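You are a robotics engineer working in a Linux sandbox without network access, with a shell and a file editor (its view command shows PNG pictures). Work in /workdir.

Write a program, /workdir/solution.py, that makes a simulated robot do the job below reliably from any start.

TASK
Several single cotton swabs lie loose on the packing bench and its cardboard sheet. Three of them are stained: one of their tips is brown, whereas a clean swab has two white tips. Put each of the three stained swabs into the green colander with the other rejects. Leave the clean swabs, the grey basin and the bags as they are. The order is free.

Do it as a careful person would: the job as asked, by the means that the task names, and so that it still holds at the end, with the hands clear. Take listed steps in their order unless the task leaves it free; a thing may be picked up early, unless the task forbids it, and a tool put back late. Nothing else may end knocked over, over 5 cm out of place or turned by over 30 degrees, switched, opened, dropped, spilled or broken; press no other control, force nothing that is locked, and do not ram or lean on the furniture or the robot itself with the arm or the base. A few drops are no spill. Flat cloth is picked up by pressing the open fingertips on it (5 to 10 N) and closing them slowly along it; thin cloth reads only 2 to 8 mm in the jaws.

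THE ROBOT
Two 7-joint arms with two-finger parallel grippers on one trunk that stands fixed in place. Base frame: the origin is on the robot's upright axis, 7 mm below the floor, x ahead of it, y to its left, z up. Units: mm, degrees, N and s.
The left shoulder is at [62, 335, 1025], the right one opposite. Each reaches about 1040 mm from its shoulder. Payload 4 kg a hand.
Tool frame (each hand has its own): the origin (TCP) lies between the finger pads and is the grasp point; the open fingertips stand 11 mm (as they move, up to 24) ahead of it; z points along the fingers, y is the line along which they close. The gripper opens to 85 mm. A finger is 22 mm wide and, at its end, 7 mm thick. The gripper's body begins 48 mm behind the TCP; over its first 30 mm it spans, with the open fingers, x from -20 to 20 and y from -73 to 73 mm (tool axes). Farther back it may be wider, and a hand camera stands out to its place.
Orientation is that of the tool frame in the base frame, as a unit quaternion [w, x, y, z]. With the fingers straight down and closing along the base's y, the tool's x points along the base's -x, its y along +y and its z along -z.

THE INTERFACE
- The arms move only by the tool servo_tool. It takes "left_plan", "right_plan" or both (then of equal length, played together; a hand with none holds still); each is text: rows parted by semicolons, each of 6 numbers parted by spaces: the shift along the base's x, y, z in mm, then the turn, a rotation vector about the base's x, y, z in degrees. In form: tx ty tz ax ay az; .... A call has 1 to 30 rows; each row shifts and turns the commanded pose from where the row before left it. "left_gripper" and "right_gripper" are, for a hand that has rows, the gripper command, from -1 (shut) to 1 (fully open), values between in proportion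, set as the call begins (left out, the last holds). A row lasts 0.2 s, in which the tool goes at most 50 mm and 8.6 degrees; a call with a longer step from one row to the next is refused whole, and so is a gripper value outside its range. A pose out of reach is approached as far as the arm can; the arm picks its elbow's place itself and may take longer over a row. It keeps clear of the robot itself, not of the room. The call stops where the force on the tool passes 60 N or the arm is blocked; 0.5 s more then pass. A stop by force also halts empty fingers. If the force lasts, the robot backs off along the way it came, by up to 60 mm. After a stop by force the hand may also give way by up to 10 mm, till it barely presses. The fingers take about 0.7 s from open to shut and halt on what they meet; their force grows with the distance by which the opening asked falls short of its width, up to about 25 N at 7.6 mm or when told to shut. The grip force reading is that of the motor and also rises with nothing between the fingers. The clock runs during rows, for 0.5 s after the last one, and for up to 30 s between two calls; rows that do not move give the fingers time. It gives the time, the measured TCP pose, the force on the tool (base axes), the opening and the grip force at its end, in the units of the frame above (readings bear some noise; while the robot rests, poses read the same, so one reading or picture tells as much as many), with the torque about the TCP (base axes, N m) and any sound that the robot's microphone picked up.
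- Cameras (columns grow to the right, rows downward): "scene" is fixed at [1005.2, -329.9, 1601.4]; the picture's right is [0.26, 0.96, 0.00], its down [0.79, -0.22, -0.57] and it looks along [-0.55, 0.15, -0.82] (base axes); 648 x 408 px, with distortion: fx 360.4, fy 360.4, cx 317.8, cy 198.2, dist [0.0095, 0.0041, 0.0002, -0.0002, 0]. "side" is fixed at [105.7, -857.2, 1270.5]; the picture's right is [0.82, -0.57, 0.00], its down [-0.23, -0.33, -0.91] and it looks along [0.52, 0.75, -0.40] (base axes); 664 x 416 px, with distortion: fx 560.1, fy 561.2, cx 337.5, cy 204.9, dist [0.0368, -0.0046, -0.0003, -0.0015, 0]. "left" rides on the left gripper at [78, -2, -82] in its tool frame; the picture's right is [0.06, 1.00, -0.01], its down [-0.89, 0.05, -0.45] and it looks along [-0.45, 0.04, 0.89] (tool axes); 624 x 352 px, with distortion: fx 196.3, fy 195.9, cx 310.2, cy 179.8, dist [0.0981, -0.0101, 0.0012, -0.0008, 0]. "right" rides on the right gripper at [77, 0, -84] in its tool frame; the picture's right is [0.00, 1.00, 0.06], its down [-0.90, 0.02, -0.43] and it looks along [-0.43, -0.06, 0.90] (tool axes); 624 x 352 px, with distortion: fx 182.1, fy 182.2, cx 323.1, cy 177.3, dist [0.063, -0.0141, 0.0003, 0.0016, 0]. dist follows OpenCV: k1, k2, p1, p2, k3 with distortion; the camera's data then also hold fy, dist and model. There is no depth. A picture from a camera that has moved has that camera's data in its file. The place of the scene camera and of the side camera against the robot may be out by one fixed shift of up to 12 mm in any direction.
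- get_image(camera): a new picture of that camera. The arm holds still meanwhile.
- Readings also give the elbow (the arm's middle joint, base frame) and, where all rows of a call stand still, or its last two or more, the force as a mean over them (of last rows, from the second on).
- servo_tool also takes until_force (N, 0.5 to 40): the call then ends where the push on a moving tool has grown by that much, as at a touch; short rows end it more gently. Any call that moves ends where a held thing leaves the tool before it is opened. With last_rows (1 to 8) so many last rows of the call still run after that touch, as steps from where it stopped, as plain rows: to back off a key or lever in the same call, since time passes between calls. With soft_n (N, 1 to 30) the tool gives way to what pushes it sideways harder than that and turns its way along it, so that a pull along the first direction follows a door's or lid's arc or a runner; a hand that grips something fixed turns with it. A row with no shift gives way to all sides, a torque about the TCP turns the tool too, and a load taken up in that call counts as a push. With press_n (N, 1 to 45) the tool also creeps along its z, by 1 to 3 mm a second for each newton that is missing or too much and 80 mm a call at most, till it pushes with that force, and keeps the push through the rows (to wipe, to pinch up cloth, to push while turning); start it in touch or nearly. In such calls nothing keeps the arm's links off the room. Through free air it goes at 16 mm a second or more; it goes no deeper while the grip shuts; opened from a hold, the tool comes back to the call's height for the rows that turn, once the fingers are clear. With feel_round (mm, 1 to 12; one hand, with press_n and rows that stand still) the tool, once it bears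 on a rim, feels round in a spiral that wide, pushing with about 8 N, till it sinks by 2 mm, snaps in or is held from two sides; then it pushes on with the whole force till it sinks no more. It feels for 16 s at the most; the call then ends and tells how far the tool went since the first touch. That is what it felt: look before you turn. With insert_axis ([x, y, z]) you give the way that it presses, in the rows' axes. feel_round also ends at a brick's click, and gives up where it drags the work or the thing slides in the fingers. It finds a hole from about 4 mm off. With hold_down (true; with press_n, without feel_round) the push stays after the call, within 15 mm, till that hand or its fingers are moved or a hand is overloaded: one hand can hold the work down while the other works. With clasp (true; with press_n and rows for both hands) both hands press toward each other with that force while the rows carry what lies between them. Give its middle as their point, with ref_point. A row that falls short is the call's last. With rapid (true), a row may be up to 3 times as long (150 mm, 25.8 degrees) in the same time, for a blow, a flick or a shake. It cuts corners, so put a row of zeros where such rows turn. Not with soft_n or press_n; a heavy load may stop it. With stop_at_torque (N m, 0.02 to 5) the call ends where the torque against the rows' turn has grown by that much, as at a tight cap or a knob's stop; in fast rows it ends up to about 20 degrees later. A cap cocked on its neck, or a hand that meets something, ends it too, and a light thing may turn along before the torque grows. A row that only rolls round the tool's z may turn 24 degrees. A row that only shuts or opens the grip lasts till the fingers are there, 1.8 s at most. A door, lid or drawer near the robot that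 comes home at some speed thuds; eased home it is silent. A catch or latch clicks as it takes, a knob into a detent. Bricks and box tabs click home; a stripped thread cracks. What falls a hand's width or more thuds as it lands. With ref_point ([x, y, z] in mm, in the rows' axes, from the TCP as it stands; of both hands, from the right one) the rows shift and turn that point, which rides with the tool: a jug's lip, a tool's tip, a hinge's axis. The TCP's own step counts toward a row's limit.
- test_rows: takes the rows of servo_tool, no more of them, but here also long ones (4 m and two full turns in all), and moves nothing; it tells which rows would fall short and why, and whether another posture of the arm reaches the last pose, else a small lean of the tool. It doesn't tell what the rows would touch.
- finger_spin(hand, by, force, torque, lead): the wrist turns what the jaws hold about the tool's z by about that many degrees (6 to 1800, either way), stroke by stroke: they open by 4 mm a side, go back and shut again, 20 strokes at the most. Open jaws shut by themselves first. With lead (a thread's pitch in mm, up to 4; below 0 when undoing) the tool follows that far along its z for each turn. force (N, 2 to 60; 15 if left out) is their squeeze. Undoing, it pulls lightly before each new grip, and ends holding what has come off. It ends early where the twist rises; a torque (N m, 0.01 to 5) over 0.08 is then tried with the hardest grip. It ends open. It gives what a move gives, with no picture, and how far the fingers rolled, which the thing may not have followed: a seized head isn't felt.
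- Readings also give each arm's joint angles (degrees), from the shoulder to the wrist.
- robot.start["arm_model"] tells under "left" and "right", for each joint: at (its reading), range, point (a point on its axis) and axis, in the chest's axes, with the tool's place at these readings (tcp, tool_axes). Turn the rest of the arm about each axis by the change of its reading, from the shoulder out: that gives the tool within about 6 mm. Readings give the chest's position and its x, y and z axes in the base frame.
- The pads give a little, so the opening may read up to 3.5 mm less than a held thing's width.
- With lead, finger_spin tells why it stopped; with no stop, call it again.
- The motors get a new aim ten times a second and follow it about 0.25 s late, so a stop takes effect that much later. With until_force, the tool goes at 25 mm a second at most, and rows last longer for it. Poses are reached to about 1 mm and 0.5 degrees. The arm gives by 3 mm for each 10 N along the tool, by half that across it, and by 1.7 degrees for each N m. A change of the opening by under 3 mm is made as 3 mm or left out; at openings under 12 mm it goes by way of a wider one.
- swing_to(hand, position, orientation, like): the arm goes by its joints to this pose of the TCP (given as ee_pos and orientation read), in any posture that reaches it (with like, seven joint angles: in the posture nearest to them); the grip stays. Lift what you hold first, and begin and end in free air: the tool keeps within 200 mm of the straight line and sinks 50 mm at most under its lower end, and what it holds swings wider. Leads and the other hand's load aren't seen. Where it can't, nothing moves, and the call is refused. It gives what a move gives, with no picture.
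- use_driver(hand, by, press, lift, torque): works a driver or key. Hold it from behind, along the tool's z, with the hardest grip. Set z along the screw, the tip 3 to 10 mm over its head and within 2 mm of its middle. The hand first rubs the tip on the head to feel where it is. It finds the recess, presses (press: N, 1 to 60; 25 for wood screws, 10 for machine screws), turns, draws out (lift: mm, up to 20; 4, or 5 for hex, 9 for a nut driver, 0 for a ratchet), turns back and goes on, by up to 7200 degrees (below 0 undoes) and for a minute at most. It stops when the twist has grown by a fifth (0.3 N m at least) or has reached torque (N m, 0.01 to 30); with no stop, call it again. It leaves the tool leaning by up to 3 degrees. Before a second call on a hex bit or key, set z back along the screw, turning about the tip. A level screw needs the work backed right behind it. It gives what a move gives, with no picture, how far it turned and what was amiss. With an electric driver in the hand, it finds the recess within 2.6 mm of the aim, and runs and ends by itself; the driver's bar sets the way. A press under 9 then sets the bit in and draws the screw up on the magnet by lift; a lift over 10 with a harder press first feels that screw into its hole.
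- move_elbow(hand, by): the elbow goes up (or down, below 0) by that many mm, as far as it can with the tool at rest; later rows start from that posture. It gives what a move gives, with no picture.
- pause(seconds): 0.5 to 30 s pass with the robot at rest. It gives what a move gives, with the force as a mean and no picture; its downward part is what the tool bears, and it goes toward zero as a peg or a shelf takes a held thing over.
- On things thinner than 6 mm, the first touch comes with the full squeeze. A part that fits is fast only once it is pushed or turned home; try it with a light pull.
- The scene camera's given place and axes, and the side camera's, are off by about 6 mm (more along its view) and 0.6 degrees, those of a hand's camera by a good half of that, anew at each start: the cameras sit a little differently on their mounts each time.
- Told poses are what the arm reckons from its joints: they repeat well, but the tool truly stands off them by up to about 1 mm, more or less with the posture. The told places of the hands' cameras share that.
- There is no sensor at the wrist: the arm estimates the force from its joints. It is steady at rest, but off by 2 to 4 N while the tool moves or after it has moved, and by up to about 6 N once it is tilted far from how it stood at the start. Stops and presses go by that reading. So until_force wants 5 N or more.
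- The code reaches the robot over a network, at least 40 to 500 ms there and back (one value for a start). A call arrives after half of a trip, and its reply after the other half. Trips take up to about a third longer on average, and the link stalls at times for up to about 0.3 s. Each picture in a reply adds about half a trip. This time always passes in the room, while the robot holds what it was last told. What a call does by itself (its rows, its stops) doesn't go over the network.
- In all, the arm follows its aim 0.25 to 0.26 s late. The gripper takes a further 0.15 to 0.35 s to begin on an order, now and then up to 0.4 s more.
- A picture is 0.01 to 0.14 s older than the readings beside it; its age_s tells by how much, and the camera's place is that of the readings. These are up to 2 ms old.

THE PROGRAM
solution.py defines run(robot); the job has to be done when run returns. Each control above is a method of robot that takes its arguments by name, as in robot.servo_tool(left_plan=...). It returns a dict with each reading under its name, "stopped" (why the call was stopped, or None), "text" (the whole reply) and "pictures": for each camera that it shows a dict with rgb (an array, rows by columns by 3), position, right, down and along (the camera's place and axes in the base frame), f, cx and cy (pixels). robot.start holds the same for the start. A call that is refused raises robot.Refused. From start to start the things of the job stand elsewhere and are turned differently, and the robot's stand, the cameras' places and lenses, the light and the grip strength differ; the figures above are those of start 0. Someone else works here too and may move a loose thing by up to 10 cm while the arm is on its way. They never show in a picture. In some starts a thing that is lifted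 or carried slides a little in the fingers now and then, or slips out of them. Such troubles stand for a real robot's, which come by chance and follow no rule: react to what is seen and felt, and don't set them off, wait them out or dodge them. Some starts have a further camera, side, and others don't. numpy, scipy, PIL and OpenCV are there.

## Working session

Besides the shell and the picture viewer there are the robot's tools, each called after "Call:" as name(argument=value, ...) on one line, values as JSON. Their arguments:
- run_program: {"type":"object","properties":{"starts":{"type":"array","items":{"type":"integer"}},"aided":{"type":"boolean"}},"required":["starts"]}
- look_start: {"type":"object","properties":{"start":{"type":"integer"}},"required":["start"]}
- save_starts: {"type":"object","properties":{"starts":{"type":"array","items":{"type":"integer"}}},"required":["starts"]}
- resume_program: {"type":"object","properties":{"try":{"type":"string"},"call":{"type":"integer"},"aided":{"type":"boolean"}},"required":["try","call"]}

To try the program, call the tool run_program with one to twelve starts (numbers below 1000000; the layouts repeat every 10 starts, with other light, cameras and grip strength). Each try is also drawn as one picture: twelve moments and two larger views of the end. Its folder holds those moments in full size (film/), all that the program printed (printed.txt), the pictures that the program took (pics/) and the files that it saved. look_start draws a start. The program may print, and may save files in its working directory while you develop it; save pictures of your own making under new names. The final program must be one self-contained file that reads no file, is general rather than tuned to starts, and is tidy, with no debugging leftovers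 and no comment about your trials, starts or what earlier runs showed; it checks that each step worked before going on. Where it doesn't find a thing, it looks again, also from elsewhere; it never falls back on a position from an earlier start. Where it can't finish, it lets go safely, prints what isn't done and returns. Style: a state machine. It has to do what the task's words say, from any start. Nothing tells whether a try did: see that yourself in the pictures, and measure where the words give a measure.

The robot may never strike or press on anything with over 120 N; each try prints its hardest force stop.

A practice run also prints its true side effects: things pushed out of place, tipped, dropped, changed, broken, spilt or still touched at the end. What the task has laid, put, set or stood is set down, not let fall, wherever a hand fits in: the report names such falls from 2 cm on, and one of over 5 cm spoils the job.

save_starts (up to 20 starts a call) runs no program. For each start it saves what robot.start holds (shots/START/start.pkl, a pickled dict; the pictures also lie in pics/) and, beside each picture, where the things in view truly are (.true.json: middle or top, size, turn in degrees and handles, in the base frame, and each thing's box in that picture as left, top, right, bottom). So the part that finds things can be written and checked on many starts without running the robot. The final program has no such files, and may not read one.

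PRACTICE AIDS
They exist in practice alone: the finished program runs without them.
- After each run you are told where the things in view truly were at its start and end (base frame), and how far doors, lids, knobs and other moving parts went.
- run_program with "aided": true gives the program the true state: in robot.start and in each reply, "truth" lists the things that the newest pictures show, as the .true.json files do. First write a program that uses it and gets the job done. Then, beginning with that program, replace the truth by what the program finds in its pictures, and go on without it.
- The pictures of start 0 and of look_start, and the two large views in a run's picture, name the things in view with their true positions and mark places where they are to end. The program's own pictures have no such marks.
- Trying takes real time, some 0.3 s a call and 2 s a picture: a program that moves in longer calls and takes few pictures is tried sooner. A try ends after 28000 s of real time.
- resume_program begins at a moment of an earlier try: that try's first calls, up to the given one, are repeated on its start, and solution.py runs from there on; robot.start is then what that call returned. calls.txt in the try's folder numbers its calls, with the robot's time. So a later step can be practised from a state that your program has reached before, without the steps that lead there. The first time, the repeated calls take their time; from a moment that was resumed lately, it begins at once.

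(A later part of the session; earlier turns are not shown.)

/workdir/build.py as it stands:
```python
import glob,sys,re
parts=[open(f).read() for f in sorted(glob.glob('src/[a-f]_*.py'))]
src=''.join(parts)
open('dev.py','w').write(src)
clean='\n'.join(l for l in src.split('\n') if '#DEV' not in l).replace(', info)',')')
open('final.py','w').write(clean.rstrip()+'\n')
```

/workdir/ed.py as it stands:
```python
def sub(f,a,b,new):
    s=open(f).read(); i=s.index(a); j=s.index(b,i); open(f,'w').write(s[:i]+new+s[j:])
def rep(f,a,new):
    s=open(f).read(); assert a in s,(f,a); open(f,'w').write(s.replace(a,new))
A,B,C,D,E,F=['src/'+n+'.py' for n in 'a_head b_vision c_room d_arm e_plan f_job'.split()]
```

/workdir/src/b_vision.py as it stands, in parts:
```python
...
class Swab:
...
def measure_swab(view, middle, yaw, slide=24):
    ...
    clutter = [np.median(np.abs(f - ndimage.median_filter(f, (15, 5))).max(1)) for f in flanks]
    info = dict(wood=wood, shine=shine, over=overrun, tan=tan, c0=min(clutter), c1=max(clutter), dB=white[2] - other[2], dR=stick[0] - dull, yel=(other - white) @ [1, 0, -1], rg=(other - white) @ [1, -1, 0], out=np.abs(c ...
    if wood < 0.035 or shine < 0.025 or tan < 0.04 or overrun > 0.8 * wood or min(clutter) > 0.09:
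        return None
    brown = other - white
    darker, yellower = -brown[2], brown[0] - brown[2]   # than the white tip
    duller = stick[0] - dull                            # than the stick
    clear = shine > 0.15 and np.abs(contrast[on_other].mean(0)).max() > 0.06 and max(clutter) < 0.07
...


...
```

```bash
cd /workdir && python3 - <<'E'
from ed import *
sub(B,"    stained = (darker > 0.25","    return Swab(middle, yaw, view.eye",'''    strong = darker > 0.32 and duller > 0.13 and darker + duller > 0.62
    faint = darker > 0.25 and duller > 0.04 and darker + duller + 2 * yellower > 0.55   # a blotch's pale side
    stained = 0.04 < yellower < 1.0 and brown[0] > brown[1] and (strong or faint and clear)
''')
E
python3 build.py && sed -n 160,175p src/b_vision.py && (OMP_NUM_THREADS=1 timeout 550 python3 mock.py 0 4 'mcs' > mock_a.txt 2>&1 & OMP_NUM_THREADS=1 timeout 550 python3 mock.py 4 8 'mcs' > mock_b.txt 2>&1; wait; tail -n 12 mock_a.txt mock_b.txt | cut -c1-220)
```

```text
    clutter = [np.median(np.abs(f - ndimage.median_filter(f, (15, 5))).max(1)) for f in flanks]
    info = dict(wood=wood, shine=shine, over=overrun, tan=tan, c0=min(clutter), c1=max(clutter), dB=white[2] - other[2], dR=stick[0] - dull, yel=(other - white) @ [1, 0, -1], rg=(other - white) @ [1, -1, 0], out=np.abs(contrast[on_other].mean(0)).max())  #DEV
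    if wood < 0.035 or shine < 0.025 or tan < 0.04 or overrun > 0.8 * wood or min(clutter) > 0.09:
        return None
    brown = other - white
    darker, yellower = -brown[2], brown[0] - brown[2]   # than the white tip
    duller = stick[0] - dull                            # than the stick
    clear = shine > 0.15 and np.abs(contrast[on_other].mean(0)).max() > 0.06 and max(clutter) < 0.07
    strong = darker > 0.32 and duller > 0.13 and darker + duller > 0.62
    faint = darker > 0.25 and duller > 0.04 and darker + duller + 2 * yellower > 0.55   # a blotch's pale side
    stained = 0.04 < yellower < 1.0 and brown[0] > brown[1] and (strong or faint and clear)
    return Swab(middle, yaw, view.eye, fit, bool(stained), bool(stained and clear), info)


def find_swabs(view, z, allowed):
    """The single swabs that a picture shows on a top at height z, where allowed(points) holds."""
==> mock_a.txt <==
0 mcs done 3 [] gap [ 36. 150.] t 154 96 Done: th ['(0, 22, 0)) 17.1330', '(0, 22, 0)) 17.5077', '(0, 22, 0)) inf', '(45, 47, 0)) inf', '(45, 47, 0)) inf']
1 mcs done 2 [] gap [18. 60.] t 262 177 Not done ['(0, 22, 0)) inf', '(0, 22, 0)) inf', '(0, 22, 0)) inf']
2 mcs done 3 [] gap [35. 67.] t 147 92 Done: th ['(0, 22, 0)) inf', '(0, 22, 0)) 21.8648', '(0, 22, 0)) 22.4400', '(0, 22, 0)) inf']
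3 mcs done 3 [] gap [34. 88.] t 145 92 Done: th ['(0, 22, 0)) 17.2929', '(0, 22, 0)) 18.4095', '(0, 22, 0)) inf', '(0, 22, 0)) 34.9109']

==> mock_b.txt <==
4 mcs done 3 [] gap [ 37. 139.] t 153 91 Done: th ['(0, 22, 0)) 17.0292', '(0, 22, 0)) 16.9807', '(0, 22, 0)) inf', '(0, 22, 0)) inf']
5 mcs done 3 ['height 75'] gap [ 33. 158.] t 145 92 Done: th ['(0, 22, 0)) 36.8217', '(0, 22, 0)) inf', '(0, 22, 0)) inf']
6 mcs done 3 [] gap [36. 79.] t 145 91 Done: th ['(0, 22, 0)) inf', '(0, 22, 0)) inf', '(0, 32, 0)) inf', '(0, 32, 0)) inf']
7 mcs done 3 [] gap [ 34. 121.] t 169 106 Done: th ['(0, 22, 7)) 6.85941', '(0, 22, -7)) 13.801', '(0, 22, 0)) inf', '(0, 22, 0)) inf']
```

```bash
cd /workdir && cat mock.py | cut -c1-260
```

```text
"""Crude kinematic stand-in for the robot, to test the program's logic only."""
from tools import *
import sys, io, contextlib, dev as S
from scipy.spatial.transform import Rotation as Rot
H=S.heading
src=loadpic('runs/004_start1/pics/008_right.png')
def crop(c,z): return S.View(src).read(S.level_grid(np.array([*c,z]),110,1.0),src['rgb'])
COL=crop((368.3,22.4),771); BAS=crop((541,-23),775)
class Refused(Exception): pass
class Mock:
    Refused=Refused
    def __init__(s,seed,trouble=''):
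        r=s.r=np.random.default_rng(seed); k=[0,1,2,3,4,6,7,8,9][seed%9]; st=s.start=load(k+10*(seed%4)); s.trouble=trouble
        c=[t for t in truth(k) if t['name']=='colander'][0]; s.z=tz(k); s.o=np.array([*c['centre'][:2],s.z]); s.a=c['yaw']; s.u=H(s.a); s.v=H(s.a+90)
        s.col=s.o.copy(); P=s.P
        s.sw=[[P(455,128),s.a+70,1],[P(r.uniform(365,420),r.uniform(-60,-20)),s.a+r.uniform(100,130),1],[P(270,0),s.a+20,0],[P(10,130),s.a+95,0]]
        for st_ in (1,0):
            while 1:
                p=P(r.uniform(470,690),r.uniform(-65,140))
                if min(S.apart(p,w[0]) for w in s.sw)>65: break
            s.sw.append([p,r.uniform(0,360),st_])
        s.pos={h:np.array(st[h+'_ee_pos']) for h in('left','right')}; s.R={h:Rot.from_quat([0,1,0,0]) for h in s.pos}; s.w=85.; s.held=None; s.t=0; s.bad=[]; s.done=0; s.calls=0
        p=st['pictures']['right']; Ri=s.R['right'].inv(); s.cam=dict(p); s.c0=Ri.apply(p['position']-s.pos['right']); s.ax=Ri.apply([p[k] for k in('right','down','along')]); s.err=r.normal(0,2,3)
        s.rays=Ri.apply(ray(p,np.mgrid[:624,:352].T.reshape(-1,2))); s.gap=[999,999]
    def P(s,u,v): return s.o+u*s.u+v*s.v
    def reply(s,stop=None):
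        d=dict(s.start,stopped=stop,time=round(s.t,1),pictures={}); s.calls+=1
        for h in s.pos: q=s.R[h].as_quat(); d[h+'_ee_pos']=s.pos[h].round(1).tolist(); d[h+'_orientation']=[q[3],*q[:3]]
        d['right_width']=s.w; return d
    def swing_to(s,hand,position,orientation,like): s.pos[hand]=np.array(position); s.R[hand]=Rot.from_quat(orientation[1:]+orientation[:1]); return s.reply()
    def move_elbow(s,hand,by): return s.reply()
    def tip(s): return s.pos['right']+s.R['right'].apply([-9,0,24])
    def drop(s):
        w=s.held; s.held=None; w[0]=S.at_height(s.tip(),s.z); w[1]=S.bearing(s.R['right'].apply([0,1,0]))+90
        if S.apart(w[0],s.col)<35:
            s.sw=[x for x in s.sw if x is not w]; s.done+=w[2]
            if not w[2]: s.bad.append('clean')
            if not 50<s.tip()[2]-s.z<66: s.bad.append(f'height {s.tip()[2]-s.z:.0f}')
    def servo_tool(s,left_plan=None,right_plan=None,right_gripper=None,until_force=None):
        h='left' if left_plan else 'right'; rows=np.array([[float(x) for x in r.split()] for r in (left_plan or right_plan).split(';')]); s.t+=.8
        assert len(rows)<=30 and np.linalg.norm(rows[:,:3],axis=1).max()<=50 and np.linalg.norm(rows[:,3:],axis=1).max()<=8.6
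        if right_gripper is not None:
            assert -1<=right_gripper<=1; w=(right_gripper+1)*42.5
            if w>3 and s.held: s.drop()
            if w<1 and not s.held and s.tip()[2]<s.z+3:
                for x in s.sw:
                    d=x[0]-s.tip()
                    if abs(d@H(x[1]+90))<s.w/2-1 and abs(d@H(x[1]))<30: s.held=x
            s.w=2. if s.held else w
        for r in rows:
            s.pos[h]=s.pos[h]+r[:3]; s.R[h]=Rot.from_rotvec(r[3:],degrees=True)*s.R[h]; s.t+=.2
            if h=='left': continue
            B=s.pos[h]+s.R[h].apply(S.HAND_POINTS); d=np.linalg.norm(s.pos[h]-s.R[h].apply([0,0,310])-[62,-335,1025])
            if not 245<d<735: s.bad.append(f'reach {d:.0f}')
            rm=S.Room(s.z,S.Drum(s.P(150,105)+[0,0,68],103),None,S.Edge(s.P(735,-115),s.a),[S.Drum(s.P(*q)+[0,0,95],18) for q in((313,270),(-33,313))])
            s.gap=np.minimum(s.gap,[rm.things_gap(B),rm.wall_gap(B)])
            if 'm' in s.trouble:
                for x in s.sw:
                    if x[2] and not s.held and np.linalg.norm(s.tip()-x[0])<s.r.uniform(0,160) and 'm' in s.trouble:
                        p=x[0]+s.r.uniform(10,100)*H(s.r.uniform(0,360))
                        if (p-s.o)@s.v>-70 and (p-s.o)@s.u<740: x[0]=p; x[1]+=s.r.uniform(-30,30); s.trouble=s.trouble.replace('m','',1); print('MOVED',p)
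            if 'c' in s.trouble and s.held and S.apart(s.tip(),s.col)<s.r.uniform(0,200): s.col=s.P(-60,s.r.uniform(-30,70)); s.trouble=s.trouble.replace('c',''); print('MOVED COL')
            if 's' in s.trouble and s.held and s.r.random()<.03: s.drop(); s.w=0; s.trouble=s.trouble.replace('s','',1); print('SLIP'); return s.reply('the held thing left the tool')
            if B[:,2].min()<s.z and r[2]<0:
                if until_force: s.pos[h][2]+=s.z-B[:,2].min(); return s.reply('the force on the tool changed')
                if B[:,2].min()<s.z-3: s.bad.append('ram')
        return s.reply()
    def get_image(s,camera):
        R=s.R['right']; p=dict(s.cam,position=s.pos['right']+R.apply(s.c0+s.err)); p['right'],p['down'],p['along']=R.apply(s.ax)
        D=R.apply(s.rays).reshape(352,624,3); e=p['position']; hit=lambda z:e+D*((z-e[2])/np.minimum(D[...,2:],-1e-3))
        Q=hit(s.z)-s.o; U=Q@s.u; V=Q@s.v; im=np.zeros((352,624,3))+[110,108,118]+s.r.normal(0,14,(352,624,1))
        eu,ev=(e-s.o)@s.u,(e-s.o)@s.v; du,dv=D@s.u,D@s.v
        t=(735-eu)/du; im[(t>0)&(abs(ev+t*dv+265)<150)]=[120,122,138]; t=(-115-ev)/dv; im[(t>0)&(eu+t*du>735)]=[95,92,102]
        im[(V>-115)&(U>-150)]=[150,120,100]; im[(V>-108)&(U>-143)]=[150,142,160]; im[(V>-104)&(U>-140)&(U<335+.15*(V+100))&(V<360)]=[145,105,80]
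        im=im.clip(0,255).astype(np.uint8)
        def body(pts,c):
            q=project(p,pts); q=q[np.isfinite(q).all(1)]
            if len(q)>2: cv2.fillConvexPoly(big,cv2.convexHull((q*4+1.5).round().astype(np.int32)),c)
        big=cv2.resize(im,None,fx=4,fy=4,interpolation=0)
        for x in s.sw:
            if x is s.held: continue
            for a,b,w,c in((-25,25,1,(205,168,140)),(24,37,2.2,(215,208,222)),(-37,-24,2.2,(140,112,88) if x[2] else (215,208,222))):
                body([x[0]+[0,0,2.5]+i*H(x[1])+j*H(x[1]+90) for i in(a,b) for j in(-w,w)],c)
        for q in((313,270),(-33,313)): body([s.P(*q)+18*H(a)+[0,0,z] for a in range(0,360,20) for z in(0,95)],(150,70,30))
        im=cv2.resize(big,(624,352),interpolation=cv2.INTER_AREA)
        for tex,c,z,r in((COL,s.col,58,76),(BAS,s.P(150,105),62,102)):
            Q=(hit(s.z+z)-c)[...,:2]; m=np.linalg.norm(Q,axis=-1)<r; i=(Q[m]+110).round().astype(int); im[m]=tex[i[:,0],i[:,1]]
        big=cv2.resize(im,None,fx=4,fy=4,interpolation=0)
        for k in(-1,1):
            for b in((-11,11,k*s.w/2,k*(s.w/2+8),-16,24),(-15,15,k*s.w/2,k*(s.w/2+14),-60,-16)): body(s.pos['right']+R.apply(S.box_points(*b,10)),(30,30,32))
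        im=cv2.GaussianBlur(cv2.resize(big,(624,352),interpolation=cv2.INTER_AREA),(0,0),.7)
        p['rgb']=(im+s.r.normal(0,2,im.shape)).clip(0,255).astype(np.uint8); p['position']=s.pos['right']+R.apply(s.c0); s.last=p
        return dict(s.reply(),pictures={'right':p})
def one(a):
    seed,tr=a; m=Mock(seed,tr); out=io.StringIO()
    with contextlib.redirect_stdout(out): S.run(m)
    o=out.getvalue(); open(f'/tmp/mock{seed}.txt','w').write(o)
    return (seed,tr,'done',m.done,sorted(set(m.bad))[:4],'gap',m.gap.round(),'t',round(m.t),m.calls,o.strip().split('\n')[-1][:8],[l.split('choice=')[-1][:19] for l in o.split('\n') if 'grasp' in l])
if __name__=='__main__':
    import multiprocessing as mp; cv2.setNumThreads(1)
    for r in mp.Pool(2).imap(one,[(k,sys.argv[3]) for k in range(int(sys.argv[1]),int(sys.argv[2]))]): print(*r,flush=True)
```

```bash
cd /workdir && grep -n -B2 -A3 "SLIP\|MOVED" /tmp/mock1.txt | cut -c1-170; grep ROOM /tmp/mock1.txt | cut -c1-330; grep "seen" /tmp/mock1.txt | tail -5 | cut -c1-150; echo; grep -n -B2 -A3 "SLIP" /tmp/mock5.txt | cut -c1-170
```

```text
44-STATE choose
45-STATE inspect
46:MOVED [ 668.  -302.8  713. ]
47-    28.6 right True [ 577.9 -336.6  798.9] [-0. -0.  0.] 20.0 [0.0, 0.0, 0.0] [20, 24, 60, 79, -20, 88, -142]  
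48-    LOOK [577.9, -336.6, 798.9] [-0.08810094837588484, 0.8706921545867089, 0.45330614775159, 0.1692540435175419] 20.0
49-  near [ 712.2 -463.9  715. ] -89 False False wood 0.26 shine 0.31 over 0.00 tan 0.27 c0 0.02 c1 0.02 dB 0.00 dR -0.12 yel -0.00 rg -0.00 out 0.36
--
67-    39.8 right True [ 667.6 -305.2  774.4] [-0.  0.  0.] 2.0 [0.0, 0.0, 0.0] [20, 24, 60, 79, -20, 88, -142]  
68-STATE carry
69:SLIP
70-    42.4 right False [ 551.2 -185.   821.2] [ 182.9 -204.2   -0. ] 0 [0.0, 0.0, 0.0] [20, 24, 60, 79, -20, 88, -142] the held thing left the tool 
71-STATE lost
72-    44.2 right True [ 551.2 -185.   821.2] [0. 0. 0.] 13.999999999999998 [0.0, 0.0, 0.0] [20, 24, 60, 79, -20, 88, -142]  
--
108-    73.0 right True [ 762.5 -239.1  774.4] [0. 0. 0.] 2.0 [0.0, 0.0, 0.0] [20, 24, 60, 79, -20, 88, -142]  
109-STATE carry
110:MOVED COL
111-    79.8 right True [389.1   5.6 821.2] [-0.  0. -0.] 2.0 [0.0, 0.0, 0.0] [20, 24, 60, 79, -20, 88, -142]  
112-    81.0 right True [368.4  19.2 821.2] [ 0.1 -0.  -0. ] 2.0 [0.0, 0.0, 0.0] [20, 24, 60, 79, -20, 88, -142]  
113-STATE aim
ROOM 703.004070367072 Room(bench=712.5195137251421, colander=Drum(top=array([369.2,  20.3, 769.4]), radius=74.48), basin=Drum(top=array([549.2, -23.7, 784.5]), radius=105.0), wall=Edge(point=array([ 758.4, -603.4,  712.5]), yaw=-49.0), posts=[Drum(top=array([582.8, 263.5, 814.5]), radius=24.0), Drum(top=array([779.5, -38.3, 814.
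  seen [ 764. -238.  715.] 21 True True wood 0.23 shine 0.29 over 0.00 tan 0.23 c0 0.02 c1 0.02 dB 0.80 dR 0.25 yel 0.42 rg 0.16 out 0.51
  seen [ 814. -491.  715.] 152 True True wood 0.21 shine 0.28 over 0.00 tan 0.22 c0 0.02 c1 0.02 dB 0.81 dR 0.24 yel 0.43 rg 0.16 out 0.52
  seen [ 551. -184.  715.] 70 True False wood 0.13 shine 0.21 over 0.01 tan 0.32 c0 0.02 c1 0.03 dB 0.66 dR 0.22 yel 0.38 rg 0.16 out 0.04
  seen [475.  99. 715.] 46 True True wood 0.21 shine 0.37 over 0.00 tan 0.44 c0 0.02 c1 0.03 dB 0.38 dR 0.15 yel 0.14 rg 0.09 out 0.53
  seen [ 551. -185.  715.] 70 True False wood 0.15 shine 0.21 over 0.00 tan 0.31 c0 0.02 c1 0.03 dB 0.64 dR 0.23 yel 0.37 rg 0.13 out 0.04

76-  rim Drum(top=array([360.7, 110.2, 780.8]), radius=74.48) 0.62525266
77-STATE lay
78:SLIP
79-    46.0 right False [359.5 108.5 828.5] [ 0.1 -0.1 19.3] 0 [0.0, 0.0, 0.0] [36, 28, 70, 90, -27, 81, -143] the held thing left the tool 
80-STATE lost
81-    47.8 right True [359.5 108.5 828.5] [0. 0. 0.] 13.999999999999998 [0.0, 0.0, 0.0] [36, 28, 70, 90, -27, 81, -143]  
```

```bash
cd /workdir && grep -v "right True\|LOOK" /tmp/mock1.txt | sed -n '30,200p' | cut -c1-150
```

```text
  near [ 667.4 -303.6  715. ] 82 True True wood 0.25 shine 0.30 over 0.00 tan 0.26 c0 0.02 c1 0.02 dB 0.86 dR 0.27 yel 0.46 rg 0.17 out 0.55
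  near [ 546.2 -182.9  715. ] -29 False False wood 0.23 shine 0.37 over 0.00 tan 0.44 c0 0.02 c1 0.02 dB 0.00 dR -0.14 yel 0.01 rg 0.01 out 0.95
STATE inspect
  near [ 667.7 -303.8  715. ] 82 True True wood 0.24 shine 0.31 over 0.00 tan 0.26 c0 0.02 c1 0.02 dB 0.86 dR 0.27 yel 0.45 rg 0.17 out 0.54
  near [ 764.9 -239.1  715. ] 21 True True wood 0.24 shine 0.31 over 0.00 tan 0.25 c0 0.02 c1 0.02 dB 0.87 dR 0.27 yel 0.46 rg 0.18 out 0.55
  near [ 547.6 -184.2  715. ] 151 False False wood 0.22 shine 0.38 over 0.00 tan 0.45 c0 0.02 c1 0.02 dB 0.00 dR -0.14 yel 0.00 rg 0.00 out 0.95
  grasp Grasp(pose=Pose(tip=array([ 667.7, -303.8,  712.5]), yaw=82.00000000000003, pitch=22), opening=20.0, choice=(0, 22, 0)) inf
STATE straddle
    36.4 right False [ 667.6 -305.2  739.4] [ 0.1 -0.  22.5] 20.0 [0.0, 0.0, 0.0] [20, 24, 60, 79, -20, 88, -142] the force on the tool changed 
  between (array([0., 0., 0.]), True, {'wood': 0.2608655, 'shine': 0.3132192, 'over': 0.0023646355, 'tan': 0.2723860740661621, 'c0': 0.023986816, 'c1'
STATE pinch
STATE carry
SLIP
    42.4 right False [ 551.2 -185.   821.2] [ 182.9 -204.2   -0. ] 0 [0.0, 0.0, 0.0] [20, 24, 60, 79, -20, 88, -142] the held thing left the tool 
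STATE lost
STATE survey
  seen [ 764. -238.  715.] 21 True True wood 0.24 shine 0.30 over 0.00 tan 0.25 c0 0.02 c1 0.02 dB 0.82 dR 0.27 yel 0.42 rg 0.16 out 0.51
  seen [ 764. -239.  715.] 21 True True wood 0.24 shine 0.31 over 0.00 tan 0.25 c0 0.02 c1 0.02 dB 0.85 dR 0.27 yel 0.44 rg 0.17 out 0.53
  seen [ 813. -492.  715.] 152 True True wood 0.23 shine 0.30 over 0.00 tan 0.25 c0 0.02 c1 0.02 dB 0.82 dR 0.26 yel 0.43 rg 0.17 out 0.51
  seen [ 764. -238.  715.] 21 True True wood 0.21 shine 0.29 over 0.00 tan 0.22 c0 0.02 c1 0.02 dB 0.80 dR 0.25 yel 0.41 rg 0.16 out 0.51
  seen [ 764. -238.  715.] 21 True True wood 0.23 shine 0.29 over 0.00 tan 0.23 c0 0.02 c1 0.02 dB 0.80 dR 0.25 yel 0.42 rg 0.16 out 0.51
  seen [ 814. -491.  715.] 152 True True wood 0.21 shine 0.28 over 0.00 tan 0.22 c0 0.02 c1 0.02 dB 0.81 dR 0.24 yel 0.43 rg 0.16 out 0.52
STATE choose
STATE inspect
  near [ 763.8 -238.6  715. ] 21 True True wood 0.26 shine 0.31 over 0.00 tan 0.27 c0 0.02 c1 0.02 dB 0.86 dR 0.28 yel 0.46 rg 0.18 out 0.55
  grasp Grasp(pose=Pose(tip=array([ 763.8, -238.6,  712.5]), yaw=21.000000000000014, pitch=22), opening=20.0, choice=(0, 22, 0)) inf
STATE straddle
    69.6 right False [ 762.5 -239.1  739.4] [-0.1  0.  14. ] 20.0 [0.0, 0.0, 0.0] [20, 24, 60, 79, -20, 88, -142] the force on the tool changed 
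  between (array([0.9, 0.4, 0. ]), True, {'wood': 0.26424026, 'shine': 0.31465274, 'over': 0.00062036514, 'tan': 0.2796783447265625, 'c0': 0.024338245
STATE pinch
STATE carry
MOVED COL
STATE aim
  rim Drum(top=array([361.9,  94.2, 769.4]), radius=75.24000000000001) 0.8197918
STATE carry
STATE aim
  rim Drum(top=array([362.1,  93. , 769.4]), radius=75.24000000000001) 0.603963
STATE lay
  rim Drum(top=array([362.8,  93.6, 769.4]), radius=75.24000000000001) 0.5754521
STATE choose
STATE inspect
  near [ 814.3 -491.1  715. ] 153 True True wood 0.25 shine 0.31 over 0.00 tan 0.26 c0 0.02 c1 0.02 dB 0.82 dR 0.27 yel 0.42 rg 0.16 out 0.50
  grasp Grasp(pose=Pose(tip=array([ 814.3, -491.1,  712.5]), yaw=-27.000000000000025, pitch=22), opening=20.0, choice=(0, 22, 0)) inf
STATE straddle
    100.6 right False [ 813.1 -490.5  739.4] [ 0.  0. 14.] 20.0 [0.0, 0.0, 0.0] [20, 24, 60, 79, -20, 88, -142] the force on the tool changed 
  between (array([0., 0., 0.]), True, {'wood': 0.24916773, 'shine': 0.3134017, 'over': 0.0019775392, 'tan': 0.2665400505065918, 'c0': 0.024814129, 'c1
STATE pinch
STATE carry
STATE aim
  rim Drum(top=array([361.8,  93.5, 769.4]), radius=75.24000000000001) 0.6070577
STATE lay
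  rim Drum(top=array([362.4,  93.1, 769.4]), radius=75.24000000000001) 0.5879731
STATE choose
STATE survey
  seen [ 551. -184.  715.] 70 True False wood 0.13 shine 0.21 over 0.01 tan 0.32 c0 0.02 c1 0.03 dB 0.66 dR 0.22 yel 0.38 rg 0.16 out 0.04
STATE choose
STATE inspect
  near [ 546.3 -183.3  715. ] -28 False False wood 0.21 shine 0.37 over 0.00 tan 0.43 c0 0.02 c1 0.03 dB 0.01 dR -0.11 yel 0.00 rg -0.00 out 0.93
STATE choose
STATE survey
STATE search
  seen [475.  99. 715.] 46 True True wood 0.21 shine 0.37 over 0.00 tan 0.44 c0 0.02 c1 0.03 dB 0.38 dR 0.15 yel 0.14 rg 0.09 out 0.53
STATE choose
STATE inspect
  near [473.2  98.2 715. ] 46 False False wood 0.22 shine 0.37 over 0.00 tan 0.43 c0 0.02 c1 0.03 dB -0.00 dR -0.14 yel -0.00 rg -0.00 out 0.94
STATE choose
STATE survey
STATE search
  seen [ 551. -185.  715.] 70 True False wood 0.15 shine 0.21 over 0.00 tan 0.31 c0 0.02 c1 0.03 dB 0.64 dR 0.23 yel 0.37 rg 0.13 out 0.04
STATE choose
STATE inspect
  near [ 546.6 -183.2  715. ] -29 False False wood 0.20 shine 0.37 over 0.00 tan 0.44 c0 0.03 c1 0.03 dB -0.00 dR -0.13 yel -0.00 rg -0.00 out 0.95
STATE choose
STATE survey
STATE search
STATE finish
STATE report
Not done: 1 stained swab(s) could not be put into the colander.
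                                                                                                                                                      
```

```bash
cd /workdir && cp dev.py solution.py
```

```text
(no output)
```

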